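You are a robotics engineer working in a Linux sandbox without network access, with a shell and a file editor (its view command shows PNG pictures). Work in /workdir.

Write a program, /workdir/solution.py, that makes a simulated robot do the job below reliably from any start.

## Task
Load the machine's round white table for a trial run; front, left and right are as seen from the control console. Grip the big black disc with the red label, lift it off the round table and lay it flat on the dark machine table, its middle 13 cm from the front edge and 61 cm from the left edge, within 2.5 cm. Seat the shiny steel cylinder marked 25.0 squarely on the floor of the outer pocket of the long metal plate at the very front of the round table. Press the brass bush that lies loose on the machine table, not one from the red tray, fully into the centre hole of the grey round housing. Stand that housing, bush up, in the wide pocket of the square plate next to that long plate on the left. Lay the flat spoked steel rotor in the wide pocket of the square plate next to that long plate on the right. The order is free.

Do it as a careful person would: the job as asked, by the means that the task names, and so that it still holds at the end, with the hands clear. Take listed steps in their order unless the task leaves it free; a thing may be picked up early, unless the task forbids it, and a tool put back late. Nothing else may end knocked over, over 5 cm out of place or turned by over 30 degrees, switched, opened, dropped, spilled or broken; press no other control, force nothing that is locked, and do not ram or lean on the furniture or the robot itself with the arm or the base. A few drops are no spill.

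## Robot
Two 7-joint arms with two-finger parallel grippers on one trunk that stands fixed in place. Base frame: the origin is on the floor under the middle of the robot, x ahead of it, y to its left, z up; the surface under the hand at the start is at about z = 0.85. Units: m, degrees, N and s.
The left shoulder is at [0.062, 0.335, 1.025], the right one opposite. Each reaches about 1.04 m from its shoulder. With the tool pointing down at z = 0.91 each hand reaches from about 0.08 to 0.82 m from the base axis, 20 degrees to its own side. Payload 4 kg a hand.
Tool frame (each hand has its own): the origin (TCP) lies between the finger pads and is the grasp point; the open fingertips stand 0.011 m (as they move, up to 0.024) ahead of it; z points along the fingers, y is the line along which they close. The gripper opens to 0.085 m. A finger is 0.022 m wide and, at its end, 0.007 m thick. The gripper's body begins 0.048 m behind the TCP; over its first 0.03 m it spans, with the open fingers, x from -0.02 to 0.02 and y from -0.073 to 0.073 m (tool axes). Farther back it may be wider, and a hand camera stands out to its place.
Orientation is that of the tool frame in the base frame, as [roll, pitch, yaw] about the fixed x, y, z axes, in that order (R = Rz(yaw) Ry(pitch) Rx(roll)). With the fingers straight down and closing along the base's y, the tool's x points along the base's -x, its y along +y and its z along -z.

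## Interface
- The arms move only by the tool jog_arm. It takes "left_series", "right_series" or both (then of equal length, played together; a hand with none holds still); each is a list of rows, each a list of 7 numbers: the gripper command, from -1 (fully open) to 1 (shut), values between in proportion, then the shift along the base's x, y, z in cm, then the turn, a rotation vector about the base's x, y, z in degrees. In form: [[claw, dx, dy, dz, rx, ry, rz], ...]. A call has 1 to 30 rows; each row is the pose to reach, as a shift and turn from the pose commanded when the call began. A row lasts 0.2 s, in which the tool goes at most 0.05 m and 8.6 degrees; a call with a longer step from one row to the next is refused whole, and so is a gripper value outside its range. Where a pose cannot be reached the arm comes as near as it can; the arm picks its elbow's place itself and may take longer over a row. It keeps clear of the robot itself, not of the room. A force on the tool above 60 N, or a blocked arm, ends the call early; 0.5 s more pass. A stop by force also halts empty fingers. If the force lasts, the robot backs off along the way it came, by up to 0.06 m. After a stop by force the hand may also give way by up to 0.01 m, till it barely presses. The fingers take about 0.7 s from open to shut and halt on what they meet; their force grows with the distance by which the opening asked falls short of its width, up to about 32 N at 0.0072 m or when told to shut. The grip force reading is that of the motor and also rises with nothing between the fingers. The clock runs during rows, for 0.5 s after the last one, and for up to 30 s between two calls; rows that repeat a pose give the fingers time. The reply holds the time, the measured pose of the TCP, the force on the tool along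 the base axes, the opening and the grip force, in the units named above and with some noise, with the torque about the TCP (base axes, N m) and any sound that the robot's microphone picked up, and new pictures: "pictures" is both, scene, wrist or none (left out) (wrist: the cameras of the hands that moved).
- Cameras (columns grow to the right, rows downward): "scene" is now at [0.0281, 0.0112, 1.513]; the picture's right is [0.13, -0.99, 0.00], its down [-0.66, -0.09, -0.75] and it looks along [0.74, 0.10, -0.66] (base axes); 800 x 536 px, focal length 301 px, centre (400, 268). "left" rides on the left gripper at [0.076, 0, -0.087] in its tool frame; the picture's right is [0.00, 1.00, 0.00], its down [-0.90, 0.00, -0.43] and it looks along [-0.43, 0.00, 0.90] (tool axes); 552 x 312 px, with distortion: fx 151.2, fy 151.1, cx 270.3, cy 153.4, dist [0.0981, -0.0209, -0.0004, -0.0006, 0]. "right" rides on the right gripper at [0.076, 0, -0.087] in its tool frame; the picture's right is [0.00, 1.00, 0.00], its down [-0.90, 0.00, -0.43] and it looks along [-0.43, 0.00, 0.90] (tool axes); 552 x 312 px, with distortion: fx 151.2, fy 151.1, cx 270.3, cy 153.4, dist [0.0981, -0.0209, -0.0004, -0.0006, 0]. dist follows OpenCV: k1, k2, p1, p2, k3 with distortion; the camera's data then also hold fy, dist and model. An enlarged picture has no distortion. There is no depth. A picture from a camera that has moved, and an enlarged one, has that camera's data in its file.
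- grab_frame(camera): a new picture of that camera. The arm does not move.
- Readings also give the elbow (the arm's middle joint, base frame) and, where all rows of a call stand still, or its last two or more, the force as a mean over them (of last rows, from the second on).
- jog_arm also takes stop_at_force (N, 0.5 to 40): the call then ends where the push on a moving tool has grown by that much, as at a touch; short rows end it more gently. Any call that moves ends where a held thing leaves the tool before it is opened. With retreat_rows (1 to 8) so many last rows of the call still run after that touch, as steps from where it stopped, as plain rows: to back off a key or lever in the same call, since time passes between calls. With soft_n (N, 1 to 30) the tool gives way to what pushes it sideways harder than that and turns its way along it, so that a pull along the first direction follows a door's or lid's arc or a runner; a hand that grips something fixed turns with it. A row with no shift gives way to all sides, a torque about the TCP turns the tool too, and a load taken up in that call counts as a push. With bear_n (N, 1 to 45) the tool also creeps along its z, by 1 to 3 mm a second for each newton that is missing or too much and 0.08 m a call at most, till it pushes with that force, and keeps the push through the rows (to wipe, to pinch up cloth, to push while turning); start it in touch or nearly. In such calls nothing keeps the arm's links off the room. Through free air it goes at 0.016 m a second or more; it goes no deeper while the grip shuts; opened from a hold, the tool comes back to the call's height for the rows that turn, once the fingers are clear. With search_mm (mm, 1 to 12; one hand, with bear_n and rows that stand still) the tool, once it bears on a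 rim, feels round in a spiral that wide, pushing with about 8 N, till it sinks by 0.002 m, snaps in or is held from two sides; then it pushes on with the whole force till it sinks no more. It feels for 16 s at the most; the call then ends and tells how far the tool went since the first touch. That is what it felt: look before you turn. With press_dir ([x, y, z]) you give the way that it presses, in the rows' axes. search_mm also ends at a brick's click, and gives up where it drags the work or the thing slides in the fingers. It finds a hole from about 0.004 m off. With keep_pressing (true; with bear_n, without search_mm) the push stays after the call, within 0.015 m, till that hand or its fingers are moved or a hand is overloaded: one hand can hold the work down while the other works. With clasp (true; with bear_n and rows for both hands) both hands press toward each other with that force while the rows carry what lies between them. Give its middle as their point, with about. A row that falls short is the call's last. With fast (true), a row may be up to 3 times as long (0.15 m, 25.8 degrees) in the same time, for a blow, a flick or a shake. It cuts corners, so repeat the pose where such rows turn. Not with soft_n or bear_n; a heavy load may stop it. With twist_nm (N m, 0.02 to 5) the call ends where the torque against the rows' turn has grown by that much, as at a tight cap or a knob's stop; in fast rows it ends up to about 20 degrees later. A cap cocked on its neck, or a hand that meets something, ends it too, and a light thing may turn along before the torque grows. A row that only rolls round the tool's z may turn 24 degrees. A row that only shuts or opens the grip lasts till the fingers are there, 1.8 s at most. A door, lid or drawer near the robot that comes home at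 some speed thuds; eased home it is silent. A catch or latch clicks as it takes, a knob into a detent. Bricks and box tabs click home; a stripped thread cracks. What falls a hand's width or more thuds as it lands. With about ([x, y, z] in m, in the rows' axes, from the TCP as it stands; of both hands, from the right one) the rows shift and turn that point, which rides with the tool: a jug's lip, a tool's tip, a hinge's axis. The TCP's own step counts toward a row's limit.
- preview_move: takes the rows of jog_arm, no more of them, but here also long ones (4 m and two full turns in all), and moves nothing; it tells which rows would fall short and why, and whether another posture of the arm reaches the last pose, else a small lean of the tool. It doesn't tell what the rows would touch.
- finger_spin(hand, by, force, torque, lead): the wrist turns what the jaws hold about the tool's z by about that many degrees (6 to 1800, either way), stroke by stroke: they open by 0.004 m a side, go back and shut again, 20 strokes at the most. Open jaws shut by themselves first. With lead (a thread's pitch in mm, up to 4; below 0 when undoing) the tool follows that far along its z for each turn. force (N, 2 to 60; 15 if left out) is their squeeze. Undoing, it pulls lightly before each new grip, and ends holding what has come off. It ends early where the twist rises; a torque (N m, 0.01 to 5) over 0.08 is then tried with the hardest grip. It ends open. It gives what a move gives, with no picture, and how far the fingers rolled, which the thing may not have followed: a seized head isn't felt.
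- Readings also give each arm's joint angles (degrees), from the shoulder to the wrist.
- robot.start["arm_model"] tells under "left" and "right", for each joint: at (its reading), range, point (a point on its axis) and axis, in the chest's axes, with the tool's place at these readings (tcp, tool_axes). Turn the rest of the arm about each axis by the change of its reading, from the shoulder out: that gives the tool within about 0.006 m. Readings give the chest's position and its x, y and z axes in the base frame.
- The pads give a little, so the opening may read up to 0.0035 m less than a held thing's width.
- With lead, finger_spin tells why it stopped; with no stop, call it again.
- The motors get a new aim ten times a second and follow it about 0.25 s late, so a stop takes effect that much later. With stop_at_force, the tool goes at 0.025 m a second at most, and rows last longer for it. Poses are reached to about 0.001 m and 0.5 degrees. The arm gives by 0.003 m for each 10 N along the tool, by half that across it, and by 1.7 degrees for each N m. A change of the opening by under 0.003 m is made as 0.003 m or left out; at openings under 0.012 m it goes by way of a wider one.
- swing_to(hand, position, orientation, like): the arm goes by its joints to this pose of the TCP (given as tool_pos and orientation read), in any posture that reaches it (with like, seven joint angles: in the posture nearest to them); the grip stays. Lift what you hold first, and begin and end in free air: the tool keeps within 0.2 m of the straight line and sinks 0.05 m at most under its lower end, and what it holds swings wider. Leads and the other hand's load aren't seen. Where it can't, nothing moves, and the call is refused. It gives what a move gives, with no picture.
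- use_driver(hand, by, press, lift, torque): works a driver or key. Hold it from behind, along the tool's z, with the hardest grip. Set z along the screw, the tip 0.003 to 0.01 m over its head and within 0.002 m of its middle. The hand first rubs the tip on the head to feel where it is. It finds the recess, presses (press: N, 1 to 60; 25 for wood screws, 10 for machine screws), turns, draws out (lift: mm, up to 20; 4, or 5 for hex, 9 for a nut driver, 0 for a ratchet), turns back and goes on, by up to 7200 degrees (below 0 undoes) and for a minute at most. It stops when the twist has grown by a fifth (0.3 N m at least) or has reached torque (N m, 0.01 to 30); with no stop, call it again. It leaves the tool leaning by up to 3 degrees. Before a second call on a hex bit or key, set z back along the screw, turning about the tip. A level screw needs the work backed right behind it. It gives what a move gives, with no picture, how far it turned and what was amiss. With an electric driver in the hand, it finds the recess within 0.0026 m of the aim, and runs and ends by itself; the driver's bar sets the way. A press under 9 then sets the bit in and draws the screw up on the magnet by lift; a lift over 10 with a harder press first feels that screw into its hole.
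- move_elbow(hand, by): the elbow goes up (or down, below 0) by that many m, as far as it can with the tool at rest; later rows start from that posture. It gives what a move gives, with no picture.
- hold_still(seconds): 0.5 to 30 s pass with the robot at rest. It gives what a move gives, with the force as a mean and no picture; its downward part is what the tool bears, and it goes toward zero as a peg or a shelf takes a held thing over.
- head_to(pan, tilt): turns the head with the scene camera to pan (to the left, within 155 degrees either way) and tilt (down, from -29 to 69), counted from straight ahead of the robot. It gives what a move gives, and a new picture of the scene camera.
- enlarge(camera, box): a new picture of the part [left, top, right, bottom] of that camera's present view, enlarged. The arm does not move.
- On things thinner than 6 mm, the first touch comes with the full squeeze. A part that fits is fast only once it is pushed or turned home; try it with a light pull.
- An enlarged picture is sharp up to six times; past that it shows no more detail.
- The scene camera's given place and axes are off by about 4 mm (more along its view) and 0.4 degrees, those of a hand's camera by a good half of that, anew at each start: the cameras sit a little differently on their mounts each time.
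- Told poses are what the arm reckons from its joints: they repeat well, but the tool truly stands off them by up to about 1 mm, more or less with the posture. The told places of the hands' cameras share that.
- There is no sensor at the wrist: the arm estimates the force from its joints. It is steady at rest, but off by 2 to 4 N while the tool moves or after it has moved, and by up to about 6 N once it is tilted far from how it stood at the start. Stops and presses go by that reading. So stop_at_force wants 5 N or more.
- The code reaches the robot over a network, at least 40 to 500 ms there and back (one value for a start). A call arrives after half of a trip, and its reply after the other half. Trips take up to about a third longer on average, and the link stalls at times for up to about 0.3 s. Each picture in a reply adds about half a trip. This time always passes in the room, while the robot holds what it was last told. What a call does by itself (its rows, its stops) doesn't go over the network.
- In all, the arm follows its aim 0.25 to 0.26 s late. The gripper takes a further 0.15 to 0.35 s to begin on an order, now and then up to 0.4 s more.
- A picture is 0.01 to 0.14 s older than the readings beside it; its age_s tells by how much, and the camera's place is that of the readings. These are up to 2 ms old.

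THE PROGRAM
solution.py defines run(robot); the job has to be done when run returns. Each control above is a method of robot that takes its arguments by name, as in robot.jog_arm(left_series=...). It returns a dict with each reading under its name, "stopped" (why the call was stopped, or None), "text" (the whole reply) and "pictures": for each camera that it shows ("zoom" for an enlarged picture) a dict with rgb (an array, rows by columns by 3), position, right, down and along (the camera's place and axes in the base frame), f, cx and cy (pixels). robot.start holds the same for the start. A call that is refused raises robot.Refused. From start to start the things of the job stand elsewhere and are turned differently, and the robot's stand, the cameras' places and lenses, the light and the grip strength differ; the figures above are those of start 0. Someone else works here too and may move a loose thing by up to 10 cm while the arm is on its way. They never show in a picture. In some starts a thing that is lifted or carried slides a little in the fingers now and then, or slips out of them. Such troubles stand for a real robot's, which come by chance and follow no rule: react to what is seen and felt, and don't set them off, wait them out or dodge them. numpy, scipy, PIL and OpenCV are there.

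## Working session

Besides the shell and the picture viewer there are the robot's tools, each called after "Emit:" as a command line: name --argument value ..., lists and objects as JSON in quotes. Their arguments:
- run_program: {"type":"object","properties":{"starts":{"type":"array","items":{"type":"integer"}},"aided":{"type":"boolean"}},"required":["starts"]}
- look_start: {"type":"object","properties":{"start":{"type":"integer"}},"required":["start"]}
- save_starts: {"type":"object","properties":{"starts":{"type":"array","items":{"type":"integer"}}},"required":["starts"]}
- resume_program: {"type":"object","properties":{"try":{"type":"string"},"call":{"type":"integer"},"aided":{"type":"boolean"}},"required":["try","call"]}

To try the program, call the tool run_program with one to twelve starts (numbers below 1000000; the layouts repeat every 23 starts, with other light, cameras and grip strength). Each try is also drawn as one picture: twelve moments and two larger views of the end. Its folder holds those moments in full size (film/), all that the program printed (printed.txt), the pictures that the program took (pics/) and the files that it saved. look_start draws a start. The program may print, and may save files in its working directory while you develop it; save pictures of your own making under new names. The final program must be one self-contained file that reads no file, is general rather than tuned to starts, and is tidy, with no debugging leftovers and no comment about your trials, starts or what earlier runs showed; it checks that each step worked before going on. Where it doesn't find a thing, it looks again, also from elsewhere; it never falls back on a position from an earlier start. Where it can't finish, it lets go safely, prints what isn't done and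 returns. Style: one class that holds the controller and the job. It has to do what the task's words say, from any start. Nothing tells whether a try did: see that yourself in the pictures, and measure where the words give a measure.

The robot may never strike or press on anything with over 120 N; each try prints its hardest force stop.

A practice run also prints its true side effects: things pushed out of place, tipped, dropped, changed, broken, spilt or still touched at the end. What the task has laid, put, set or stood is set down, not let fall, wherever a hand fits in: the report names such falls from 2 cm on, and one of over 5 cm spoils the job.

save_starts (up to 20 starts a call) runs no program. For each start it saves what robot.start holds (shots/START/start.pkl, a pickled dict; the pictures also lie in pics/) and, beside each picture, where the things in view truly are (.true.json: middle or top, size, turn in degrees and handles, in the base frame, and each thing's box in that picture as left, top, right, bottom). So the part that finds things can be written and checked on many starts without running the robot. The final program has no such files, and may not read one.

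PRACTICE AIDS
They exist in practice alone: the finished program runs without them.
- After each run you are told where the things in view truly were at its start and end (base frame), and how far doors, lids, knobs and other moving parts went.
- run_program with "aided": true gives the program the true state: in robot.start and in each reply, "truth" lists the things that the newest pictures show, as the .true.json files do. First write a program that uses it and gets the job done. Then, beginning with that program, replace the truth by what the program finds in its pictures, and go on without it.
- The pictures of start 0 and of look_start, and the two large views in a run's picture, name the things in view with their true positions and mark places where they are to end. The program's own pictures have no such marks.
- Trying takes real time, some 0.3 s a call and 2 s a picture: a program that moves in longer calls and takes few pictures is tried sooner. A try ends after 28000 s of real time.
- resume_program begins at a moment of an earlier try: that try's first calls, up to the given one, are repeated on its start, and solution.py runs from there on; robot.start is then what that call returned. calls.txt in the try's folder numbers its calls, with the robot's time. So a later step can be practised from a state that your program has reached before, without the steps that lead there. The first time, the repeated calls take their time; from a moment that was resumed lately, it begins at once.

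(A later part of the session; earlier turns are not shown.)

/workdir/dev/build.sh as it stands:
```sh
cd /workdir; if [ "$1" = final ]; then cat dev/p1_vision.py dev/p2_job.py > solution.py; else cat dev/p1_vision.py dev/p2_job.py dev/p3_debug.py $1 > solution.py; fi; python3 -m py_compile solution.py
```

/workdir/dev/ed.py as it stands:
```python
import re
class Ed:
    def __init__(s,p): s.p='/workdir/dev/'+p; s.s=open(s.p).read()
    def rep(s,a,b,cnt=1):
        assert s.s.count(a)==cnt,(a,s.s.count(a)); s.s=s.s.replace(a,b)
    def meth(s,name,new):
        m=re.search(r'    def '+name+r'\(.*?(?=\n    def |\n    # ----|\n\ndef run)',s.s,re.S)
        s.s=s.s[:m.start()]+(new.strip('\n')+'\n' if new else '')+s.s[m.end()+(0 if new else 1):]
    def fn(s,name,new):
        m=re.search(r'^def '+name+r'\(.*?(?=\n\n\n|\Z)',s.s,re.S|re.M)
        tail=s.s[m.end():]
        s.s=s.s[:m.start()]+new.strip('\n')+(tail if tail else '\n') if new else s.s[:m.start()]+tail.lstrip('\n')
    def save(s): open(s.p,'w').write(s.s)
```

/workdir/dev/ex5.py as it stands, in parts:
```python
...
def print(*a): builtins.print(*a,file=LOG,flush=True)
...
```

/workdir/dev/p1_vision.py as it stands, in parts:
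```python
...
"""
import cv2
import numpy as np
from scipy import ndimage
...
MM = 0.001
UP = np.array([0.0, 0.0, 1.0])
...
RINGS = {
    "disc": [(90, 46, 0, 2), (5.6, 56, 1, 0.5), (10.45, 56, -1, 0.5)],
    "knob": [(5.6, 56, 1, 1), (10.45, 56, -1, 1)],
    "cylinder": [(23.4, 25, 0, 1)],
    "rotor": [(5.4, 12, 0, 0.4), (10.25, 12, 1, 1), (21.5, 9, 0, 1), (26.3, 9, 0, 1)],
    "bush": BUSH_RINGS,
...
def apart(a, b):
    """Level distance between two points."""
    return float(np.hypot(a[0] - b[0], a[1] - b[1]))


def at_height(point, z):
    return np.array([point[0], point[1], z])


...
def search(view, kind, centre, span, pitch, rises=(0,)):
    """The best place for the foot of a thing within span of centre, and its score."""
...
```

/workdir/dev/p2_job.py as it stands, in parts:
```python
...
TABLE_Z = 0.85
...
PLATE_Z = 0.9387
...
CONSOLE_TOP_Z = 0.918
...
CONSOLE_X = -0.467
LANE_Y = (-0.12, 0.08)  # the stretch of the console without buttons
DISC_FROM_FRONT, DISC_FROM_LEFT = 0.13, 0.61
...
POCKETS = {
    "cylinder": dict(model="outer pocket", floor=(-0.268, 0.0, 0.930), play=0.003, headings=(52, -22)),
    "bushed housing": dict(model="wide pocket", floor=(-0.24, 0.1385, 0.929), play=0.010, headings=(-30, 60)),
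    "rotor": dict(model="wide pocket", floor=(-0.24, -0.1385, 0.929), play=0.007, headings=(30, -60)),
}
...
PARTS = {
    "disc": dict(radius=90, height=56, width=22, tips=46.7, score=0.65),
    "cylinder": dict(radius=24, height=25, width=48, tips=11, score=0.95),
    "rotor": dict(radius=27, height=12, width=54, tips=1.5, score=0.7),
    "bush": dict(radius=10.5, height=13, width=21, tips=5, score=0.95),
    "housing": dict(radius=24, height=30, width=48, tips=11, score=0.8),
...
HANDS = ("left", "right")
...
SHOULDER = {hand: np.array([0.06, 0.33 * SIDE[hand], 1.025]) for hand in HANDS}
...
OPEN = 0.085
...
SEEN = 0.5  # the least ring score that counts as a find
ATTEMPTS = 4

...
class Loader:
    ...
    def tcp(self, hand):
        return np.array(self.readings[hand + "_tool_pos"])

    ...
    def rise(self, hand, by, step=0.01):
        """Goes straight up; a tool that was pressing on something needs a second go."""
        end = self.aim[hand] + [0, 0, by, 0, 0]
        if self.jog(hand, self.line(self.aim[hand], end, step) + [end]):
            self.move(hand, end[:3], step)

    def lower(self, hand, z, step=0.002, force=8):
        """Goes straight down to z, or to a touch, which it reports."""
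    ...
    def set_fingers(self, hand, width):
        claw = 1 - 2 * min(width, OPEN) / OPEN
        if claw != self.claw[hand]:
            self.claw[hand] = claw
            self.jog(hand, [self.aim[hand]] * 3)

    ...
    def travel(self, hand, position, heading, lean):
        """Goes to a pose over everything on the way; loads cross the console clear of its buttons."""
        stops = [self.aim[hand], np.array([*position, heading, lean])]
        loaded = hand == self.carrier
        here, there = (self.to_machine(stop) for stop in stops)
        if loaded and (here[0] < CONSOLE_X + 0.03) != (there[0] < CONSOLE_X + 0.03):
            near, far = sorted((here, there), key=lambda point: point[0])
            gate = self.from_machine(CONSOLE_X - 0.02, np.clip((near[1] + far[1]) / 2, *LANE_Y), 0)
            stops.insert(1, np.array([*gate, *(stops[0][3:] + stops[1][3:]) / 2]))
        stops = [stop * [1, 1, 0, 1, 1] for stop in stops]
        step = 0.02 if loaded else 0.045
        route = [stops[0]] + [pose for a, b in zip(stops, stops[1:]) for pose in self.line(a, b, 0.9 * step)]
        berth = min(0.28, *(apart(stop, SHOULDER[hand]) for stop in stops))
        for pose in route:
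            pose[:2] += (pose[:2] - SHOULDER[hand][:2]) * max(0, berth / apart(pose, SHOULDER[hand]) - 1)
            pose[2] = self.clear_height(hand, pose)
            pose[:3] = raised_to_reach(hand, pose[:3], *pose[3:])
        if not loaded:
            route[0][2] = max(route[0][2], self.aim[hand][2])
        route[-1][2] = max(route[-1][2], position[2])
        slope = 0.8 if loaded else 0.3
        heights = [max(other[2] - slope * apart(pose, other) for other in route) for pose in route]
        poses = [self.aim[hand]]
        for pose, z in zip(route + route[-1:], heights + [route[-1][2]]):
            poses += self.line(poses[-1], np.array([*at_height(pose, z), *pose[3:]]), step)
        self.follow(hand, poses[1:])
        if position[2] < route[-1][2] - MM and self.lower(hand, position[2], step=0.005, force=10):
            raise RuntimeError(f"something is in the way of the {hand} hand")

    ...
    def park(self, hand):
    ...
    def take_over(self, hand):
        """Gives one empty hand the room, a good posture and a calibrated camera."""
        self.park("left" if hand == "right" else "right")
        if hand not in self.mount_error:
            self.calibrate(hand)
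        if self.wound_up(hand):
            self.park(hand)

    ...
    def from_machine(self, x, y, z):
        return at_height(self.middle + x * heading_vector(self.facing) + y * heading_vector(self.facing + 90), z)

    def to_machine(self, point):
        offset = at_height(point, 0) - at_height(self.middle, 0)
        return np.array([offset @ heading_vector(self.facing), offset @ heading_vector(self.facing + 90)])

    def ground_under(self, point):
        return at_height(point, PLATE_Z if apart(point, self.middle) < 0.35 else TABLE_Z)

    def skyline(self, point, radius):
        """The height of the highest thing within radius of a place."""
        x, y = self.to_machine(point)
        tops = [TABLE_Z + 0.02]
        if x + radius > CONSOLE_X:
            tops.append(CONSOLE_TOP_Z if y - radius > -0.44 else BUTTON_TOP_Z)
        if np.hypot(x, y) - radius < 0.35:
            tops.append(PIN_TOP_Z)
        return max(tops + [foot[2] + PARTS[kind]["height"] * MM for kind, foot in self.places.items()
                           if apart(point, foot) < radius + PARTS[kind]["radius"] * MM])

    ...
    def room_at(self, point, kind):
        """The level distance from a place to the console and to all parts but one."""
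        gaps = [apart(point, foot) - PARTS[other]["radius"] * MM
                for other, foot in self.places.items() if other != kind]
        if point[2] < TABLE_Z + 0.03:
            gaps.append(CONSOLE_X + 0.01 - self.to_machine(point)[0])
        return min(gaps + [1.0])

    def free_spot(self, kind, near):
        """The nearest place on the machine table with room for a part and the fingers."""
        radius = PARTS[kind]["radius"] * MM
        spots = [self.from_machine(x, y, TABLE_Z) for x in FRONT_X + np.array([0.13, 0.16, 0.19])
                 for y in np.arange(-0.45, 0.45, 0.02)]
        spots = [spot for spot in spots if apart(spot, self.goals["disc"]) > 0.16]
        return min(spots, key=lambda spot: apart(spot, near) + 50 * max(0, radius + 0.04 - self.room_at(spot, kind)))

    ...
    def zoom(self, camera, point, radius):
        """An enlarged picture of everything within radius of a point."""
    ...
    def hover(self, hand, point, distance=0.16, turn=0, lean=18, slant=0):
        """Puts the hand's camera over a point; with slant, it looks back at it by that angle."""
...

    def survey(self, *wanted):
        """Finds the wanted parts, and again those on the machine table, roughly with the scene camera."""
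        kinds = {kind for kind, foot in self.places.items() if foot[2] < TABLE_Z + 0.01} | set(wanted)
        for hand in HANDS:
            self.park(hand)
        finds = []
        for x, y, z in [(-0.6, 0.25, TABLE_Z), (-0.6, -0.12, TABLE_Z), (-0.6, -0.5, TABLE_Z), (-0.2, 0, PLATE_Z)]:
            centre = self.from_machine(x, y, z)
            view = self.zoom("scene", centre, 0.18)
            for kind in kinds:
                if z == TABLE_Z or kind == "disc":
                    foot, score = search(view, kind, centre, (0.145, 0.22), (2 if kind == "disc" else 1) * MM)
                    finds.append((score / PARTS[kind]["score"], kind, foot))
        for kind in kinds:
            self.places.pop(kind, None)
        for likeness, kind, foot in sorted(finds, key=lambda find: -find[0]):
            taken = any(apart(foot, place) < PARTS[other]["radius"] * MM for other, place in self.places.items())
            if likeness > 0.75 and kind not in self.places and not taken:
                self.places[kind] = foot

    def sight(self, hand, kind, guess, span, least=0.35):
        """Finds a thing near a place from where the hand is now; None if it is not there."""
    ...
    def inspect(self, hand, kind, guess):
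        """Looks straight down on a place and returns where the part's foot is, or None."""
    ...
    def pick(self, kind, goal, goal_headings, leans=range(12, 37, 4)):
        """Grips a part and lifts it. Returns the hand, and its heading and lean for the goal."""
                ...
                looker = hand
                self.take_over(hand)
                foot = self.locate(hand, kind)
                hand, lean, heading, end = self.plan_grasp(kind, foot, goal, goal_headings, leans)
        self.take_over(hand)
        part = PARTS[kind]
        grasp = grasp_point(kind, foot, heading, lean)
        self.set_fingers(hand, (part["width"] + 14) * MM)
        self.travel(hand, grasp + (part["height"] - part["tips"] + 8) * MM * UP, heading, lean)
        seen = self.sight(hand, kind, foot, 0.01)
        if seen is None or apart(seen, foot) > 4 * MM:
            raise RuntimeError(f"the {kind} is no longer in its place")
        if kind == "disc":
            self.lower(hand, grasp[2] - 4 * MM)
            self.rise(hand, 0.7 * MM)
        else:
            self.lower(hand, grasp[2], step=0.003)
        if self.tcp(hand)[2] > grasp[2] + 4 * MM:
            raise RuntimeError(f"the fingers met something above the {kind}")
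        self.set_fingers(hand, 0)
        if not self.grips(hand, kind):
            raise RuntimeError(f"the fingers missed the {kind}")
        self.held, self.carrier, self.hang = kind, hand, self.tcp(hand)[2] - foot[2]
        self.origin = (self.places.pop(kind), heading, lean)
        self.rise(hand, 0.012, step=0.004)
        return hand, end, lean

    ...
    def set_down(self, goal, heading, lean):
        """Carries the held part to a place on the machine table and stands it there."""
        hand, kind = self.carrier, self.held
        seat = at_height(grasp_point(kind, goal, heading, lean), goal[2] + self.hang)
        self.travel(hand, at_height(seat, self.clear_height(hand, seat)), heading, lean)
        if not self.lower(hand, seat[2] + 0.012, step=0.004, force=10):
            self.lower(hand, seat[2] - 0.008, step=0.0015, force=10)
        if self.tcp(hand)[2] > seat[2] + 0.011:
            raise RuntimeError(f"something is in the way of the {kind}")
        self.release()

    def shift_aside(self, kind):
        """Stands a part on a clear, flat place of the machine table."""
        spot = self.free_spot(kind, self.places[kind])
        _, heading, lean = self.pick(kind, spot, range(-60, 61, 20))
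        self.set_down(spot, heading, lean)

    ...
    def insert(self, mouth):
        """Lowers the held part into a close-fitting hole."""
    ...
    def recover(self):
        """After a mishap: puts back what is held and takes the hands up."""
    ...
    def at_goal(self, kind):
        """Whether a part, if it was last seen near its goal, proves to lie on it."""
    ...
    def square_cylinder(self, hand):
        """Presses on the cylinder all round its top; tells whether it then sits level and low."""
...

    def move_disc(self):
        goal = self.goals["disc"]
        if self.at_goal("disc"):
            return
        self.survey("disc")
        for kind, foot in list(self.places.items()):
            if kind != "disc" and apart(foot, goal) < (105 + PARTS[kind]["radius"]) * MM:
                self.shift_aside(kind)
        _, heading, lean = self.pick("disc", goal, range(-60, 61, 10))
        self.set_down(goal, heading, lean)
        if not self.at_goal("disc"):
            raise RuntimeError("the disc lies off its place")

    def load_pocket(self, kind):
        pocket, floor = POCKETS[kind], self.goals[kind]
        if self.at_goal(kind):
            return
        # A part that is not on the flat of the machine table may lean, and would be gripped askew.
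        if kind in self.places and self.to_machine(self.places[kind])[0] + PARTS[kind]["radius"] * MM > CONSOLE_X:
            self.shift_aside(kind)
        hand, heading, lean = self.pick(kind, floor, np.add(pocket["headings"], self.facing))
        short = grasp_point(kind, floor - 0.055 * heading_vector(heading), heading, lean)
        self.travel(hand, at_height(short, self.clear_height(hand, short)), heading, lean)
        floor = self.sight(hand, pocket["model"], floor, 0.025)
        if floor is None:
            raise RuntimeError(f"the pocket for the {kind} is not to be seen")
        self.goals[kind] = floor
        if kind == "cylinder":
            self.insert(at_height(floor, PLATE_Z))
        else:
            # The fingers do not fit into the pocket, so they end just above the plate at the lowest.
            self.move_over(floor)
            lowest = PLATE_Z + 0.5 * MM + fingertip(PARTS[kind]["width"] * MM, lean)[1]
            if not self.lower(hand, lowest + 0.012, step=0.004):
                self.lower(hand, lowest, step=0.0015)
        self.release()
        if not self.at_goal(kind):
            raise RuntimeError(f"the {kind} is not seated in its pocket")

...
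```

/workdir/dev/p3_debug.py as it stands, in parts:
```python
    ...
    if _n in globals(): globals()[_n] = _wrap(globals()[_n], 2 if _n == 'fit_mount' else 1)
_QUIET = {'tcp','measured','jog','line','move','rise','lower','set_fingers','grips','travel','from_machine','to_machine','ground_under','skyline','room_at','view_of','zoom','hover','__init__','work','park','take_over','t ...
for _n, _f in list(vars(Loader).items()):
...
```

```bash
cd /workdir && python3 - <<'E'
import sys; sys.path.insert(0,'dev')
from ed import Ed
v=Ed('p1_vision.py')
v.rep('"knob": [(5.6, 56, 1, 1), (10.45, 56, -1, 1)],','"knob": [(10.45, 56, 0, 2), (5.6, 56, 0, 0.5), (4.5, 55, 0, 0.5)],')
v.save()
e=Ed('p2_job.py')
e.rep("LANE_Y = (-0.12, 0.08)  # the stretch of the console without buttons","LANE_Y = (-0.12, 0.16)  # the stretch of the console without buttons; the scrap hole lies to its left")
e.rep('''        here, there = (self.to_machine(stop) for stop in stops)
        if loaded and (here[0] < CONSOLE_X + 0.03) != (there[0] < CONSOLE_X + 0.03):
            near, far = sorted((here, there), key=lambda point: point[0])
            gate = self.from_machine(CONSOLE_X - 0.02, np.clip((near[1] + far[1]) / 2, *LANE_Y), 0)
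            stops.insert(1, np.array([*gate, *(stops[0][3:] + stops[1][3:]) / 2]))
''','''        if loaded and self.before_console(stops[0]) != self.before_console(stops[1]):
            stops.insert(1, np.array([*self.crossing(*stops), *(stops[0][3:] + stops[1][3:]) / 2]))
''')
e.rep('''"""Goes to a pose over everything on the way; loads cross the console clear of its buttons."""''','''"""Goes to a pose, over everything on the way and round the arm's own shoulder."""''')
e.rep('''    def ground_under(self''','''    def before_console(self, point):
        return self.to_machine(point)[0] < CONSOLE_X + 0.015

    def ground_under(self''')
e.rep('''    def free_spot(self''','''    def crossing(self, start, end):
        """Where a load best crosses the console: by a short way, and not above buttons or other parts."""
        def cost(gate):
            way = np.linspace(at_height(start if self.before_console(start) else end, gate[2]), gate, 20)
            overlap = PARTS[self.held]["radius"] * MM + 0.01 - min(self.room_at(point, self.held) for point in way)
            return apart(start, gate) + apart(gate, end) + 5 * max(0, overlap)

        return min((self.from_machine(CONSOLE_X, y, CONSOLE_TOP_Z) for y in np.linspace(*LANE_Y, 15)), key=cost)

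    def free_spot(self''')
e.meth('survey','''
    def survey(self, *wanted):
        """Finds the wanted parts, and again those on the machine table, roughly with the scene camera."""
        kinds = {kind for kind, foot in self.places.items() if self.before_console(foot)} | set(wanted)
        for hand in HANDS:
            self.park(hand)
        finds = []
        for x, y, z in [(-0.6, 0.25, TABLE_Z), (-0.6, -0.12, TABLE_Z), (-0.6, -0.5, TABLE_Z), (-0.2, 0, PLATE_Z)]:
            centre = self.from_machine(x, y, z)
            view = self.zoom("scene", centre, 0.18)
            for kind in kinds if z == TABLE_Z else kinds & {"disc"}:
                foot, score = search(view, kind, centre, (0.145, 0.22), (2 if kind == "disc" else 1) * MM)
                finds.append((score / PARTS[kind]["score"], kind, foot))
        seen = {}
        for likeness, kind, foot in sorted(finds, key=lambda find: -find[0]):
            taken = any(apart(foot, place) < PARTS[other]["radius"] * MM for other, place in seen.items())
            if likeness > 0.75 and kind not in seen and not taken:
                seen[kind] = foot
        self.places.update({kind: foot for kind, foot in seen.items()
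                            if kind not in self.places or apart(foot, self.places[kind]) > 0.018})
''')
e.meth('locate','''
    def scan(self, hand, kind, centre):
        """Yields the likeliest place of a part in a wide view from above, if there is one."""
        top = centre + RINGS[kind][0][1] * MM * UP
        self.set_fingers(hand, OPEN)
        self.hover(hand, top, 0.23)
        view = self.zoom(hand, top, 0.13 + PARTS[kind]["radius"] * MM)
        if kind == "disc":
            foot, score = search(view, kind, centre, 0.12, 1.5 * MM, np.arange(-4, 33, 4) * MM)
        else:
            foot, score = search(view, kind, centre, 0.12, MM)
        allowed = self.before_console(foot) or centre[2] > TABLE_Z + 0.03
        if score > 0.35 and allowed and self.room_at(at_height(foot, PLATE_Z), kind) > 0:
            yield foot

    def guesses(self, hand, kind):
        """Yields places for a part, looking farther afield for each."""
        if kind in self.places:
            if kind != "disc":
                yield self.places[kind]
            yield from self.scan(hand, kind, self.ground_under(self.places[kind]))
        self.survey(kind)
        if kind in self.places:
            yield self.places[kind]
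        for x, y in [(-0.6, 0), (-0.6, -0.2), (-0.6, 0.2), (-0.6, -0.4), (-0.6, 0.4), (-0.6, -0.6), (-0.25, 0)]:
            centre = self.ground_under(self.from_machine(x, y, 0))
            if apart(centre, SHOULDER[hand]) < 0.8:
                yield from self.scan(hand, kind, centre)

    def locate(self, hand, kind):
        """Finds a part closely: where it was last seen, or else wherever it has got to."""
        for guess in self.guesses(hand, kind):
            foot = self.inspect(hand, kind, guess)
            if foot is not None:
                self.places[kind] = foot
                return foot
        raise RuntimeError(f"the {kind} is not to be found")
''')
e.rep('''        if seen is None or apart(seen, foot) > 4 * MM:''','''        if seen is None or apart(seen, foot) > 5 * MM:''')
e.rep('''        if kind == "disc":
            self.lower(hand, grasp[2] - 4 * MM)
            self.rise(hand, 0.7 * MM)
        else:
            self.lower(hand, grasp[2], step=0.003)
        if self.tcp(hand)[2] > grasp[2] + 4 * MM:
            raise RuntimeError(f"the fingers met something above the {kind}")
''','''        # The disc's knob is so low that the fingertips have to feel their way down to the disc.
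        leeway = 0.007 if kind == "disc" else 0
        if self.lower(hand, grasp[2] - 2 * leeway, step=0.0025):
            if self.tcp(hand)[2] > grasp[2] + max(leeway, 0.004):
                raise RuntimeError(f"the fingers met something above the {kind}")
            self.rise(hand, MM)
''')
e.rep('''        self.held, self.carrier, self.hang = kind, hand, self.tcp(hand)[2] - foot[2]
''','''        self.held, self.carrier = kind, hand
        self.hang = (grasp if kind == "disc" else self.tcp(hand))[2] - foot[2]
''')
e.rep('''(part["height"] - part["tips"] + 8) * MM''','''(part["height"] - part["tips"] + 10) * MM''')
e.rep('''        if self.tcp(hand)[2] > seat[2] + 0.011:
            raise RuntimeError(f"something is in the way of the {kind}")
''','')
e.rep("self.lower(hand, seat[2] - 0.008, step=0.0015, force=10)","self.lower(hand, seat[2] - 0.015, step=0.0015, force=10)")
e.meth('at_goal','''
    def seated(self, kind):
        """Whether a part, if it was last seen near its pocket, proves to sit in it."""
        floor = self.goals[kind]
        if kind not in self.places or apart(self.places[kind], floor) > 0.03:
            return False
        hand = min(HANDS, key=lambda hand: apart(self.tcp(hand), floor))
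        self.take_over(hand)
        foot = self.inspect(hand, kind, floor)
        if foot is None or apart(foot, floor) > POCKETS[kind]["play"]:
            return False
        self.places[kind] = foot
        return kind != "cylinder" or self.square_cylinder(hand)
''')
e.rep("self.at_goal(kind)","self.seated(kind)",2)
e.meth('move_disc','''
    def move_disc(self):
        goal = self.goals["disc"]
        self.survey("disc")
        for kind, foot in list(self.places.items()):
            if kind != "disc" and apart(foot, goal) < (110 + PARTS[kind]["radius"]) * MM:
                self.shift_aside(kind)
        hand, heading, lean = self.pick("disc", goal, range(-60, 61, 10))
        self.set_down(goal, heading, lean)
        foot = self.locate(hand, "disc")
        if apart(foot, goal) > 0.012 or foot[2] > TABLE_Z + 0.01:
            raise RuntimeError("the disc does not lie flat on its place")
''')
e.rep('''        # A part that is not on the flat of the machine table may lean, and would be gripped askew.
        if kind in self.places and self.to_machine(self.places[kind])[0] + PARTS[kind]["radius"] * MM > CONSOLE_X:
            self.shift_aside(kind)
''','''        if kind in self.places and self.may_lean(kind):
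            self.shift_aside(kind)
''')
e.rep('''    def skyline(self''','''    def may_lean(self, kind):
        """Whether a part lies beyond the flat of the machine table, or by the rim of the scrap hole."""
        x, y = self.to_machine(self.places[kind])
        return x > CONSOLE_X - (PARTS[kind]["radius"] * MM + 0.02) * (y > LANE_Y[1])

    def skyline(self''')
e.meth('attempt','''
    def attempt(self, name, step, possible=True):
        """Tries a step until it works, tidying up and looking again after each mishap."""
        for count in range(ATTEMPTS if possible else 0):
            try:
                if self.middle is not None:
                    self.recover()
                    if count:
                        self.survey()
                step()
                return True
            except (RuntimeError, self.robot.Refused) as trouble:
                print(f"While trying to {name}: {trouble}.")
        print(f"Not done: {name}.")
        return False
''')
e.meth('work','''
    def clear_hands(self):
        for hand in HANDS:
            self.park(hand)

    def work(self):
        ready = self.attempt("find the machine", self.find_machine)
        ready = self.attempt("measure the machine", self.look_round, ready)
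        inserted = self.attempt("put the bush into the housing", self.insert_bush, ready)
        pressed = self.attempt("press the bush home", self.press_bush, inserted)
        cleared = self.attempt("lay the disc on the machine table", self.move_disc, ready)
        # The nearest part goes first, so that the others need not be carried over it.
        distance = {kind: apart(foot, self.middle) for kind, foot in self.places.items()}
        for kind in sorted(POCKETS, key=lambda kind: distance.get(kind, np.inf)):
            self.attempt(f"put the {kind} into its pocket", partial(self.load_pocket, kind),
                         cleared and (pressed or kind != "bushed housing"))
        self.attempt("take the hands away", self.clear_hands)
''')
e.rep("ATTEMPTS = 4","ATTEMPTS = 8")
e.save()
v=Ed('p1_vision.py'); v.rep("import cv2\n","from functools import partial\n\nimport cv2\n"); v.save()
d=Ed('p3_debug.py')
d.rep("'wound_up','bear',","'wound_up','bear','before_console','guesses','scan',")
d.save()
E
sh dev/build.sh
```

```text
(no output)
```

Emit:
run_program --starts '[1,4,6,7,8,9,10,11]' --aided true

```text
start 1: the program ran to its end; ended at 555 s after 256 calls; force stops 0; side effects: none; picture: runs/014_start1/film.png
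truly, at the start (base frame, m): disc middle [0.68, -0.135, 0.967], turned -90.0 degrees; machine table front top [0.298, -0.14, 0.85], turned -90.0 degrees; setting master middle [0.198, -0.056, 0.862], turned 171.0 degrees; first housing nest top [0.632, -0.1, 0.93], turned 180.0 degrees; tall housing middle [0.213, -0.144, 0.865], turned -41.0 degrees; sixth wide nest top [0.66, 0.038, 0.929], turned 150.0 degrees; rotor middle [0.356, -0.471, 0.856], turned 37.0 degrees; first wide nest top [0.66, -0.239, 0.929], turned -150.0 degrees; index button middle [0.506, -0.3, 0.911], slid to -0.0 (shut 0.0, open 0.005); ram button middle [0.506, -0.355, 0.911], slid to -0.0 (shut 0.0, open 0.005); brass bush middle [0.35, -0.24, 0.856], turned -90.0 degrees; gauge button middle [0.506, -0.41, 0.911], slid to -0.0 (shut 0.0, open 0.005); cycle button middle [0.506, -0.465, 0.911], slid to -0.0 (shut 0.0, open 0.005); reset button middle [0.506, -0.52, 0.911], slid to -0.0 (shut 0.0, open 0.005); housing middle [0.766, 0.132, 0.943], turned -52.0 degrees; emergency stop middle [0.506, -0.585, 0.932], slid to 0.0 (shut 0.0, open 0.008)
truly, at the end (base frame, m): disc middle [0.299, 0.159, 0.878], turned -90.0 degrees; machine table front top [0.298, -0.14, 0.85], turned -90.0 degrees; setting master middle [0.632, -0.1, 0.942], turned 169.0 degrees; first housing nest top [0.632, -0.1, 0.93], turned 180.0 degrees; tall housing middle [0.66, 0.038, 0.944], turned -53.0 degrees; sixth wide nest top [0.66, 0.038, 0.929], turned 150.0 degrees; rotor middle [0.658, -0.242, 0.935], turned 64.0 degrees; first wide nest top [0.66, -0.239, 0.929], turned -150.0 degrees; emergency stop middle [0.506, -0.585, 0.932], slid to 0.0 (shut 0.0, open 0.008); lamp switch middle [0.506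, -0.66, 0.916], turned to 90.0 degrees (shut 0.0, open 90.0); reset button middle [0.506, -0.52, 0.911], slid to -0.0 (shut 0.0, open 0.005); housing middle [0.485, 0.584, 0.867], turned -6.0 degrees; housing middle [0.485, 0.645, 0.867], turned -43.0 degrees; cycle button middle [0.506, -0.465, 0.911], slid to -0.0 (shut 0.0, open 0.005); brass bush middle [0.468, 0.499, 0.86], turned -90.0 degrees; housing middle [0.485, 0.706, 0.867], turned -80.0 degrees
truly, parts that move: index button slides from 0 (shut) to 5 (open) mm: -0 at the start, -0 to -0 on the way, -0 at the end; ram button slides from 0 (shut) to 5 (open) mm: -0 at the start, -0 to -0 on the way, -0 at the end; gauge button slides from 0 (shut) to 5 (open) mm: -0 at the start, -0 to -0 on the way, -0 at the end; cycle button slides from 0 (shut) to 5 (open) mm: -0 at the start, -0 to -0 on the way, -0 at the end; reset button slides from 0 (shut) to 5 (open) mm: -0 at the start, -0 to -0 on the way, -0 at the end; emergency stop slides from 0 (shut) to 8 (open) mm: 0 at the start, 0 to 0 on the way, 0 at the end; lamp switch turns from 0 (shut) to 90 (open) degrees: 90 at the start, 90 to 90 on the way, 90 at the end; near box flap turns from 0 (shut) to 175 (open) degrees: 158.1 at the start, 158.1 to 158.1 on the way, 158.1 at the end
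While trying to put the rotor into its pocket: the rotor is no longer in its place.
While trying to put the cylinder into its pocket: the cylinder is not seated in its pocket.

start 4: the program ran to its end; ended at 499 s after 208 calls; force stops 0; side effects: none; picture: runs/014_start4/film.png
truly, at the start (base frame, m): disc middle [0.68, -0.135, 0.967], turned -90.0 degrees; machine table front top [0.298, -0.14, 0.85], turned -90.0 degrees; setting master middle [0.395, -0.356, 0.862], turned 166.0 degrees; first housing nest top [0.632, -0.1, 0.93], turned 180.0 degrees; tall housing middle [0.371, -0.13, 0.865], turned 46.0 degrees; sixth wide nest top [0.66, 0.039, 0.929], turned 150.0 degrees; rotor middle [0.403, -0.531, 0.856], turned -141.0 degrees; first wide nest top [0.66, -0.238, 0.929], turned -150.0 degrees; ram button middle [0.506, -0.355, 0.911], slid to -0.0 (shut 0.0, open 0.005); gauge button middle [0.506, -0.41, 0.911], slid to -0.0 (shut 0.0, open 0.005); index button middle [0.506, -0.3, 0.911], slid to -0.0 (shut 0.0, open 0.005); cycle button middle [0.506, -0.465, 0.911], slid to -0.0 (shut 0.0, open 0.005); reset button middle [0.506, -0.52, 0.911], slid to -0.0 (shut 0.0, open 0.005); emergency stop middle [0.506, -0.585, 0.932], slid to 0.0 (shut 0.0, open 0.008); brass bush middle [0.35, -0.24, 0.856], turned -90.0 degrees; lamp switch middle [0.506, -0.66, 0.916], turned to 90.0 degrees (shut 0.0, open 90.0)
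truly, at the end (base frame, m): disc middle [0.301, 0.159, 0.878], turned -90.0 degrees; machine table front top [0.298, -0.14, 0.85], turned -90.0 degrees; setting master middle [0.632, -0.1, 0.942], turned 165.0 degrees; first housing nest top [0.632, -0.1, 0.93], turned 180.0 degrees; tall housing middle [0.66, 0.039, 0.944], turned 114.0 degrees; sixth wide nest top [0.66, 0.039, 0.929], turned 150.0 degrees; rotor middle [0.66, -0.238, 0.935], turned -116.0 degrees; first wide nest top [0.66, -0.238, 0.929], turned -150.0 degrees; emergency stop middle [0.506, -0.585, 0.932], slid to 0.0 (shut 0.0, open 0.008); lamp switch middle [0.506, -0.66, 0.916], turned to 90.0 degrees (shut 0.0, open 90.0); reset button middle [0.506, -0.52, 0.911], slid to -0.0 (shut 0.0, open 0.005); housing middle [0.485, 0.584, 0.867], turned -6.0 degrees; housing middle [0.485, 0.645, 0.867], turned -43.0 degrees; cycle button middle [0.506, -0.465, 0.911], slid to -0.0 (shut 0.0, open 0.005); brass bush middle [0.468, 0.499, 0.86], turned -90.0 degrees; housing middle [0.485, 0.706, 0.867], turned -80.0 degrees
truly, parts that move: ram button slides from 0 (shut) to 5 (open) mm: -0 at the start, -0 to -0 on the way, -0 at the end; gauge button slides from 0 (shut) to 5 (open) mm: -0 at the start, -0 to -0 on the way, -0 at the end; index button slides from 0 (shut) to 5 (open) mm: -0 at the start, -0 to -0 on the way, -0 at the end; cycle button slides from 0 (shut) to 5 (open) mm: -0 at the start, -0 to -0 on the way, -0 at the end; reset button slides from 0 (shut) to 5 (open) mm: -0 at the start, -0 to -0 on the way, -0 at the end; emergency stop slides from 0 (shut) to 8 (open) mm: 0 at the start, 0 to 0 on the way, 0 at the end; lamp switch turns from 0 (shut) to 90 (open) degrees: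 90 at the start, 90 to 90 on the way, 90 at the end; near box flap turns from 0 (shut) to 175 (open) degrees: 158.1 at the start, 158.1 to 158.1 on the way, 158.1 at the end
While trying to measure the machine: the housing is no longer in its place.

start 6: the program ran to its end; ended at 629 s after 330 calls; force stops 0; side effects: tall housing/cap tipped; picture: runs/014_start6/film.png
truly, at the start (base frame, m): disc middle [0.73, -0.085, 0.967], turned -90.0 degrees; machine table front top [0.348, -0.09, 0.85], turned -90.0 degrees; setting master middle [0.257, -0.2, 0.862], turned -101.0 degrees; first housing nest top [0.682, -0.05, 0.93], turned 180.0 degrees; tall housing middle [0.432, -0.047, 0.865], turned -114.0 degrees; sixth wide nest top [0.71, 0.088, 0.929], turned 150.0 degrees; rotor middle [0.455, -0.438, 0.856], turned 152.0 degrees; first wide nest top [0.71, -0.189, 0.929], turned -150.0 degrees; index button middle [0.556, -0.25, 0.911], slid to -0.0 (shut 0.0, open 0.005); ram button middle [0.556, -0.305, 0.911], slid to -0.0 (shut 0.0, open 0.005); brass bush middle [0.4, -0.19, 0.856], turned -90.0 degrees; gauge button middle [0.556, -0.36, 0.911], slid to -0.0 (shut 0.0, open 0.005); cycle button middle [0.556, -0.415, 0.911], slid to -0.0 (shut 0.0, open 0.005); reset button middle [0.556, -0.47, 0.911], slid to -0.0 (shut 0.0, open 0.005); emergency stop middle [0.556, -0.535, 0.932], slid to 0.0 (shut 0.0, open 0.008)
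truly, at the end (base frame, m): disc middle [0.35, 0.207, 0.878], turned -91.0 degrees; machine table front top [0.348, -0.09, 0.85], turned -90.0 degrees; setting master middle [0.682, -0.05, 0.942], turned -90.0 degrees; first housing nest top [0.682, -0.05, 0.93], turned 180.0 degrees; tall housing middle [0.432, -0.047, 0.865], turned -114.0 degrees; sixth wide nest top [0.71, 0.088, 0.929], turned 150.0 degrees; rotor middle [0.708, -0.19, 0.935], turned 180.0 degrees; first wide nest top [0.71, -0.189, 0.929], turned -150.0 degrees; brass bush middle [0.386, -0.515, 0.856], turned 27.0 degrees; emergency stop middle [0.556, -0.535, 0.932], slid to 0.0 (shut 0.0, open 0.008); lamp switch middle [0.556, -0.61, 0.916], turned to 90.0 degrees (shut 0.0, open 90.0); brass bush middle [0.518, 0.549, 0.86], turned -90.0 degrees; housing middle [0.535, 0.634, 0.867], turned -6.0 degrees; brass bush middle [0.518, 0.515, 0.86], turned -90.0 degrees; reset button middle [0.556, -0.47, 0.911], slid to -0.0 (shut 0.0, open 0.005); housing middle [0.535, 0.695, 0.867], turned -43.0 degrees
truly, parts that move: index button slides from 0 (shut) to 5 (open) mm: -0 at the start, -0 to -0 on the way, -0 at the end; ram button slides from 0 (shut) to 5 (open) mm: -0 at the start, -0 to -0 on the way, -0 at the end; gauge button slides from 0 (shut) to 5 (open) mm: -0 at the start, -0 to -0 on the way, -0 at the end; cycle button slides from 0 (shut) to 5 (open) mm: -0 at the start, -0 to -0 on the way, -0 at the end; reset button slides from 0 (shut) to 5 (open) mm: -0 at the start, -0 to -0 on the way, -0 at the end; emergency stop slides from 0 (shut) to 8 (open) mm: 0 at the start, 0 to 0 on the way, 0 at the end; lamp switch turns from 0 (shut) to 90 (open) degrees: 90 at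 the start, 90 to 90 on the way, 90 at the end; near box flap turns from 0 (shut) to 175 (open) degrees: 158.1 at the start, 158.1 to 158.1 on the way, 158.1 at the end
While trying to put the bush into the housing: the bush slipped out of the fingers.
While trying to put the bush into the housing: the fingers missed the bush.
While trying to put the bush into the housing: the fingers missed the bush.
While trying to put the bush into the housing: the fingers missed the bush.
While trying to put the bush into the housing: the fingers missed the bush.
While trying to put the bush into the housing: the fingers missed the bush.
While trying to put the bush into the housing: the fingers missed the bush.
While trying to put the bush into the housing: the fingers missed the bush.
Not done: put the bush into the housing.
Not done: press the bush home.
While trying to lay the disc on the machine table: the disc slipped out of the fingers.
Not done: put the bushed housing into its pocket.

start 7: the program ran to its end; ended at 435 s after 216 calls; force stops 0; side effects: none; picture: runs/014_start7/film.png
truly, at the start (base frame, m): disc middle [0.73, -0.035, 0.967], turned -90.0 degrees; machine table front top [0.348, -0.04, 0.85], turned -90.0 degrees; setting master middle [0.4, 0.094, 0.862], turned 151.0 degrees; first housing nest top [0.682, 0.0, 0.93], turned 180.0 degrees; tall housing middle [0.291, -0.012, 0.865], turned -104.0 degrees; sixth wide nest top [0.71, 0.138, 0.929], turned 150.0 degrees; rotor middle [0.323, -0.162, 0.856], turned 78.0 degrees; first wide nest top [0.71, -0.139, 0.929], turned -150.0 degrees; brass bush middle [0.4, -0.14, 0.856], turned -90.0 degrees; index button middle [0.556, -0.2, 0.911], slid to -0.0 (shut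 0.0, open 0.005); ram button middle [0.556, -0.255, 0.911], slid to -0.0 (shut 0.0, open 0.005); gauge button middle [0.556, -0.31, 0.911], slid to -0.0 (shut 0.0, open 0.005); cycle button middle [0.556, -0.365, 0.911], slid to -0.0 (shut 0.0, open 0.005); reset button middle [0.556, -0.42, 0.911], slid to -0.0 (shut 0.0, open 0.005)
truly, at the end (base frame, m): disc middle [0.35, 0.26, 0.878], turned -90.0 degrees; machine table front top [0.348, -0.04, 0.85], turned -90.0 degrees; setting master middle [0.682, 0.0, 0.942], turned -157.0 degrees; first housing nest top [0.682, 0.0, 0.93], turned 180.0 degrees; tall housing middle [0.71, 0.139, 0.944], turned -99.0 degrees; sixth wide nest top [0.71, 0.138, 0.929], turned 150.0 degrees; rotor middle [0.709, -0.138, 0.935], turned 109.0 degrees; first wide nest top [0.71, -0.139, 0.929], turned -150.0 degrees; lamp switch middle [0.556, -0.56, 0.916], turned to 90.0 degrees (shut 0.0, open 90.0); emergency stop middle [0.556, -0.485, 0.932], slid to 0.0 (shut 0.0, open 0.008); brass bush middle [0.518, 0.599, 0.86], turned -90.0 degrees; brass bush middle [0.518, 0.565, 0.86], turned -90.0 degrees; brass bush middle [0.518, 0.531, 0.86], turned -90.0 degrees; housing middle [0.535, 0.684, 0.867], turned -6.0 degrees; brass bush middle [0.558, 0.599, 0.86], turned -90.0 degrees; brass bush middle [0.558, 0.565, 0.86], turned -90.0 degrees
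truly, parts that move: index button slides from 0 (shut) to 5 (open) mm: -0 at the start, -0 to -0 on the way, -0 at the end; ram button slides from 0 (shut) to 5 (open) mm: -0 at the start, -0 to -0 on the way, -0 at the end; gauge button slides from 0 (shut) to 5 (open) mm: -0 at the start, -0 to -0 on the way, -0 at the end; cycle button slides from 0 (shut) to 5 (open) mm: -0 at the start, -0 to -0 on the way, -0 at the end; reset button slides from 0 (shut) to 5 (open) mm: -0 at the start, -0 to -0 on the way, -0 at the end; lamp switch turns from 0 (shut) to 90 (open) degrees: 90 at the start, 90 to 90 on the way, 90 at the end; emergency stop slides from 0 (shut) to 8 (open) mm: 0 at the start, 0 to 0 on the way, 0 at the end; near box flap turns from 0 (shut) to 175 (open) degrees: 158.1 at the start, 158.1 to 158.1 on the way, 158.1 at the end
While trying to lay the disc on the machine table: the disc slipped out of the fingers.

start 8: the program ran to its end; ended at 412 s after 187 calls; force stops 0; side effects: none; picture: runs/014_start8/film.png
truly, at the start (base frame, m): disc middle [0.68, -0.135, 0.967], turned -90.0 degrees; machine table front top [0.298, -0.14, 0.85], turned -90.0 degrees; setting master middle [0.229, -0.205, 0.862], turned 172.0 degrees; first housing nest top [0.632, -0.1, 0.93], turned 180.0 degrees; tall housing middle [0.385, -0.075, 0.865], turned -129.0 degrees; sixth wide nest top [0.66, 0.038, 0.929], turned 150.0 degrees; rotor middle [0.322, -0.155, 0.856], turned 93.0 degrees; first wide nest top [0.66, -0.239, 0.929], turned -150.0 degrees; index button middle [0.506, -0.3, 0.911], slid to -0.0 (shut 0.0, open 0.005); ram button middle [0.506, -0.355, 0.911], slid to -0.0 (shut 0.0, open 0.005);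 housing middle [0.766, 0.132, 0.943], turned -52.0 degrees; gauge button middle [0.506, -0.41, 0.911], slid to -0.0 (shut 0.0, open 0.005); brass bush middle [0.35, -0.24, 0.856], turned -90.0 degrees; cycle button middle [0.506, -0.465, 0.911], slid to -0.0 (shut 0.0, open 0.005); brass bush middle [0.468, 0.431, 0.86], turned -90.0 degrees; reset button middle [0.506, -0.52, 0.911], slid to -0.0 (shut 0.0, open 0.005)
truly, at the end (base frame, m): disc middle [0.299, 0.161, 0.878], turned -90.0 degrees; machine table front top [0.298, -0.14, 0.85], turned -90.0 degrees; setting master middle [0.632, -0.1, 0.942], turned -160.0 degrees; first housing nest top [0.632, -0.1, 0.93], turned 180.0 degrees; tall housing middle [0.659, 0.039, 0.944], turned -70.0 degrees; sixth wide nest top [0.66, 0.038, 0.929], turned 150.0 degrees; rotor middle [0.66, -0.239, 0.935], turned 124.0 degrees; first wide nest top [0.66, -0.239, 0.929], turned -150.0 degrees; emergency stop middle [0.506, -0.585, 0.932], slid to 0.0 (shut 0.0, open 0.008); lamp switch middle [0.506, -0.66, 0.916], turned to 90.0 degrees (shut 0.0, open 90.0); reset button middle [0.506, -0.52, 0.911], slid to -0.0 (shut 0.0, open 0.005); housing middle [0.485, 0.584, 0.867], turned -6.0 degrees; housing middle [0.485, 0.645, 0.867], turned -43.0 degrees; cycle button middle [0.506, -0.465, 0.911], slid to -0.0 (shut 0.0, open 0.005); brass bush middle [0.468, 0.499, 0.86], turned -90.0 degrees; housing middle [0.485, 0.706, 0.867], turned -80.0 degrees
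truly, parts that move: index button slides from 0 (shut) to 5 (open) mm: -0 at the start, -0 to -0 on the way, -0 at the end; ram button slides from 0 (shut) to 5 (open) mm: -0 at the start, -0 to -0 on the way, -0 at the end; gauge button slides from 0 (shut) to 5 (open) mm: -0 at the start, -0 to -0 on the way, -0 at the end; cycle button slides from 0 (shut) to 5 (open) mm: -0 at the start, -0 to -0 on the way, -0 at the end; reset button slides from 0 (shut) to 5 (open) mm: -0 at the start, -0 to -0 on the way, -0 at the end; emergency stop slides from 0 (shut) to 8 (open) mm: 0 at the start, 0 to 0 on the way, 0 at the end; lamp switch turns from 0 (shut) to 90 (open) degrees: 90 at the start, 90 to 90 on the way, 90 at the end; near box flap turns from 0 (shut) to 175 (open) degrees: 158.1 at the start, 158.1 to 158.1 on the way, 158.1 at the end

start 9: the program ran to its end; ended at 384 s after 198 calls; force stops 0; side effects: none; picture: runs/014_start9/film.png
truly, at the start (base frame, m): disc middle [0.73, -0.135, 0.967], turned -90.0 degrees; machine table front top [0.348, -0.14, 0.85], turned -90.0 degrees; setting master middle [0.345, 0.019, 0.862], turned -107.0 degrees; first housing nest top [0.682, -0.1, 0.93], turned 180.0 degrees; tall housing middle [0.44, -0.105, 0.865], turned 85.0 degrees; sixth wide nest top [0.71, 0.039, 0.929], turned 150.0 degrees; rotor middle [0.286, -0.328, 0.856], turned -44.0 degrees; first wide nest top [0.71, -0.238, 0.929], turned -150.0 degrees; index button middle [0.556, -0.3, 0.911], slid to -0.0 (shut 0.0, open 0.005); brass bush middle [0.4, -0.24, 0.856], turned -90.0 degrees; ram button middle [0.556, -0.355, 0.911], slid to -0.0 (shut 0.0, open 0.005); gauge button middle [0.556,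 -0.41, 0.911], slid to -0.0 (shut 0.0, open 0.005); cycle button middle [0.556, -0.465, 0.911], slid to -0.0 (shut 0.0, open 0.005); reset button middle [0.556, -0.52, 0.911], slid to -0.0 (shut 0.0, open 0.005)
truly, at the end (base frame, m): disc middle [0.349, 0.159, 0.878], turned -90.0 degrees; machine table front top [0.348, -0.14, 0.85], turned -90.0 degrees; setting master middle [0.682, -0.1, 0.942], turned -94.0 degrees; first housing nest top [0.682, -0.1, 0.93], turned 180.0 degrees; tall housing middle [0.709, 0.038, 0.944], turned 78.0 degrees; sixth wide nest top [0.71, 0.039, 0.929], turned 150.0 degrees; rotor middle [0.71, -0.238, 0.935], turned -26.0 degrees; first wide nest top [0.71, -0.238, 0.929], turned -150.0 degrees; emergency stop middle [0.556, -0.585, 0.932], slid to 0.0 (shut 0.0, open 0.008); lamp switch middle [0.556, -0.66, 0.916], turned to 90.0 degrees (shut 0.0, open 90.0); reset button middle [0.556, -0.52, 0.911], slid to -0.0 (shut 0.0, open 0.005); housing middle [0.535, 0.584, 0.867], turned -6.0 degrees; housing middle [0.535, 0.645, 0.867], turned -43.0 degrees; cycle button middle [0.556, -0.465, 0.911], slid to -0.0 (shut 0.0, open 0.005); brass bush middle [0.518, 0.499, 0.86], turned -90.0 degrees; housing middle [0.535, 0.706, 0.867], turned -80.0 degrees
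truly, parts that move: index button slides from 0 (shut) to 5 (open) mm: -0 at the start, -0 to -0 on the way, -0 at the end; ram button slides from 0 (shut) to 5 (open) mm: -0 at the start, -0 to -0 on the way, -0 at the end; gauge button slides from 0 (shut) to 5 (open) mm: -0 at the start, -0 to -0 on the way, -0 at the end; cycle button slides from 0 (shut) to 5 (open) mm: -0 at the start, -0 to -0 on the way, -0 at the end; reset button slides from 0 (shut) to 5 (open) mm: -0 at the start, -0 to -0 on the way, -0 at the end; emergency stop slides from 0 (shut) to 8 (open) mm: 0 at the start, 0 to 0 on the way, 0 at the end; lamp switch turns from 0 (shut) to 90 (open) degrees: 90 at the start, 90 to 90 on the way, 90 at the end; near box flap turns from 0 (shut) to 175 (open) degrees: 158.1 at the start, 158.1 to 158.1 on the way, 158.1 at the end
While trying to press the bush home: the right arm did not get there: it fell short.

start 10: the program ran to its end; ended at 397 s after 192 calls; force stops 0; side effects: none; picture: runs/014_start10/film.png
truly, at the start (base frame, m): disc middle [0.73, -0.085, 0.967], turned -90.0 degrees; machine table front top [0.348, -0.09, 0.85], turned -90.0 degrees; setting master middle [0.399, -0.113, 0.862], turned 150.0 degrees; first housing nest top [0.682, -0.05, 0.93], turned 180.0 degrees; tall housing middle [0.313, -0.065, 0.865], turned 166.0 degrees; sixth wide nest top [0.71, 0.089, 0.929], turned 150.0 degrees; rotor middle [0.416, -0.353, 0.856], turned -104.0 degrees; first wide nest top [0.71, -0.188, 0.929], turned -150.0 degrees; brass bush middle [0.4, -0.19, 0.856], turned -90.0 degrees; index button middle [0.556, -0.25, 0.911], slid to -0.0 (shut 0.0, open 0.005); ram button middle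 [0.556, -0.305, 0.911], slid to -0.0 (shut 0.0, open 0.005); gauge button middle [0.556, -0.36, 0.911], slid to -0.0 (shut 0.0, open 0.005); cycle button middle [0.556, -0.415, 0.911], slid to -0.0 (shut 0.0, open 0.005)
truly, at the end (base frame, m): disc middle [0.348, 0.209, 0.878], turned -90.0 degrees; machine table front top [0.348, -0.09, 0.85], turned -90.0 degrees; setting master middle [0.682, -0.05, 0.942], turned 155.0 degrees; first housing nest top [0.682, -0.05, 0.93], turned 180.0 degrees; tall housing middle [0.711, 0.089, 0.944], turned 167.0 degrees; sixth wide nest top [0.71, 0.089, 0.929], turned 150.0 degrees; rotor middle [0.71, -0.19, 0.935], turned -71.0 degrees; first wide nest top [0.71, -0.188, 0.929], turned -150.0 degrees; emergency stop middle [0.556, -0.535, 0.932], slid to 0.0 (shut 0.0, open 0.008); lamp switch middle [0.556, -0.61, 0.916], turned to 90.0 degrees (shut 0.0, open 90.0); brass bush middle [0.518, 0.549, 0.86], turned -90.0 degrees; housing middle [0.535, 0.634, 0.867], turned -6.0 degrees; brass bush middle [0.518, 0.515, 0.86], turned -90.0 degrees; reset button middle [0.556, -0.47, 0.911], slid to -0.0 (shut 0.0, open 0.005); housing middle [0.535, 0.695, 0.867], turned -43.0 degrees; brass bush middle [0.518, 0.481, 0.86], turned -90.0 degrees
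truly, parts that move: index button slides from 0 (shut) to 5 (open) mm: -0 at the start, -0 to -0 on the way, -0 at the end; ram button slides from 0 (shut) to 5 (open) mm: -0 at the start, -0 to -0 on the way, -0 at the end; gauge button slides from 0 (shut) to 5 (open) mm: -0 at the start, -0 to -0 on the way, -0 at the end; cycle button slides from 0 (shut) to 5 (open) mm: -0 at the start, -0 to -0 on the way, -0 at the end; emergency stop slides from 0 (shut) to 8 (open) mm: 0 at the start, 0 to 0 on the way, 0 at the end; lamp switch turns from 0 (shut) to 90 (open) degrees: 90 at the start, 90 to 90 on the way, 90 at the end; reset button slides from 0 (shut) to 5 (open) mm: -0 at the start, -0 to -0 on the way, -0 at the end; near box flap turns from 0 (shut) to 175 (open) degrees: 158.1 at the start, 158.1 to 158.1 on the way, 158.1 at the end

start 11: the program ran to its end; ended at 513 s after 207 calls; force stops 0; side effects: none; picture: runs/014_start11/film.png
truly, at the start (base frame, m): disc middle [0.73, -0.035, 0.967], turned -90.0 degrees; machine table front top [0.348, -0.04, 0.85], turned -90.0 degrees; setting master middle [0.412, -0.031, 0.862], turned -15.0 degrees; first housing nest top [0.682, 0.0, 0.93], turned 180.0 degrees; tall housing middle [0.373, 0.044, 0.865], turned 177.0 degrees; sixth wide nest top [0.71, 0.138, 0.929], turned 150.0 degrees; rotor middle [0.258, -0.114, 0.856], turned 4.0 degrees; first wide nest top [0.71, -0.139, 0.929], turned -150.0 degrees; index button middle [0.556, -0.2, 0.911], slid to -0.0 (shut 0.0, open 0.005); ram button middle [0.556, -0.255, 0.911], slid to -0.0 (shut 0.0, open 0.005); brass bush middle [0.4, -0.14, 0.856], turned -90.0 degrees; gauge button middle [0.556,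 -0.31, 0.911], slid to -0.0 (shut 0.0, open 0.005); cycle button middle [0.556, -0.365, 0.911], slid to -0.0 (shut 0.0, open 0.005); reset button middle [0.556, -0.42, 0.911], slid to -0.0 (shut 0.0, open 0.005); emergency stop middle [0.556, -0.485, 0.932], slid to 0.0 (shut 0.0, open 0.008); reject pot middle [0.712, -0.369, 0.885], turned -90.0 degrees
truly, at the end (base frame, m): disc middle [0.35, 0.26, 0.878], turned -90.0 degrees; machine table front top [0.348, -0.04, 0.85], turned -90.0 degrees; setting master middle [0.682, 0.0, 0.942], turned 16.0 degrees; first housing nest top [0.682, 0.0, 0.93], turned 180.0 degrees; tall housing middle [0.71, 0.138, 0.944], turned 173.0 degrees; sixth wide nest top [0.71, 0.138, 0.929], turned 150.0 degrees; rotor middle [0.71, -0.138, 0.935], turned 35.0 degrees; first wide nest top [0.71, -0.139, 0.929], turned -150.0 degrees; lamp switch middle [0.556, -0.56, 0.916], turned to 90.0 degrees (shut 0.0, open 90.0); emergency stop middle [0.556, -0.485, 0.932], slid to 0.0 (shut 0.0, open 0.008); brass bush middle [0.518, 0.599, 0.86], turned -90.0 degrees; brass bush middle [0.518, 0.565, 0.86], turned -90.0 degrees; brass bush middle [0.518, 0.531, 0.86], turned -90.0 degrees; housing middle [0.535, 0.684, 0.867], turned -6.0 degrees; brass bush middle [0.558, 0.599, 0.86], turned -90.0 degrees; brass bush middle [0.558, 0.565, 0.86], turned -90.0 degrees
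truly, parts that move: index button slides from 0 (shut) to 5 (open) mm: -0 at the start, -0 to -0 on the way, -0 at the end; ram button slides from 0 (shut) to 5 (open) mm: -0 at the start, -0 to -0 on the way, -0 at the end; gauge button slides from 0 (shut) to 5 (open) mm: -0 at the start, -0 to -0 on the way, -0 at the end; cycle button slides from 0 (shut) to 5 (open) mm: -0 at the start, -0 to -0 on the way, -0 at the end; reset button slides from 0 (shut) to 5 (open) mm: -0 at the start, -0 to -0 on the way, -0 at the end; emergency stop slides from 0 (shut) to 8 (open) mm: 0 at the start, 0 to 0 on the way, 0 at the end; lamp switch turns from 0 (shut) to 90 (open) degrees: 90 at the start, 90 to 90 on the way, 90 at the end; near box flap turns from 0 (shut) to 175 (open) degrees: 158.1 at the start, 158.1 to 158.1 on the way, 158.1 at the end
While trying to put the cylinder into its pocket: the cylinder slipped out of the fingers.
```

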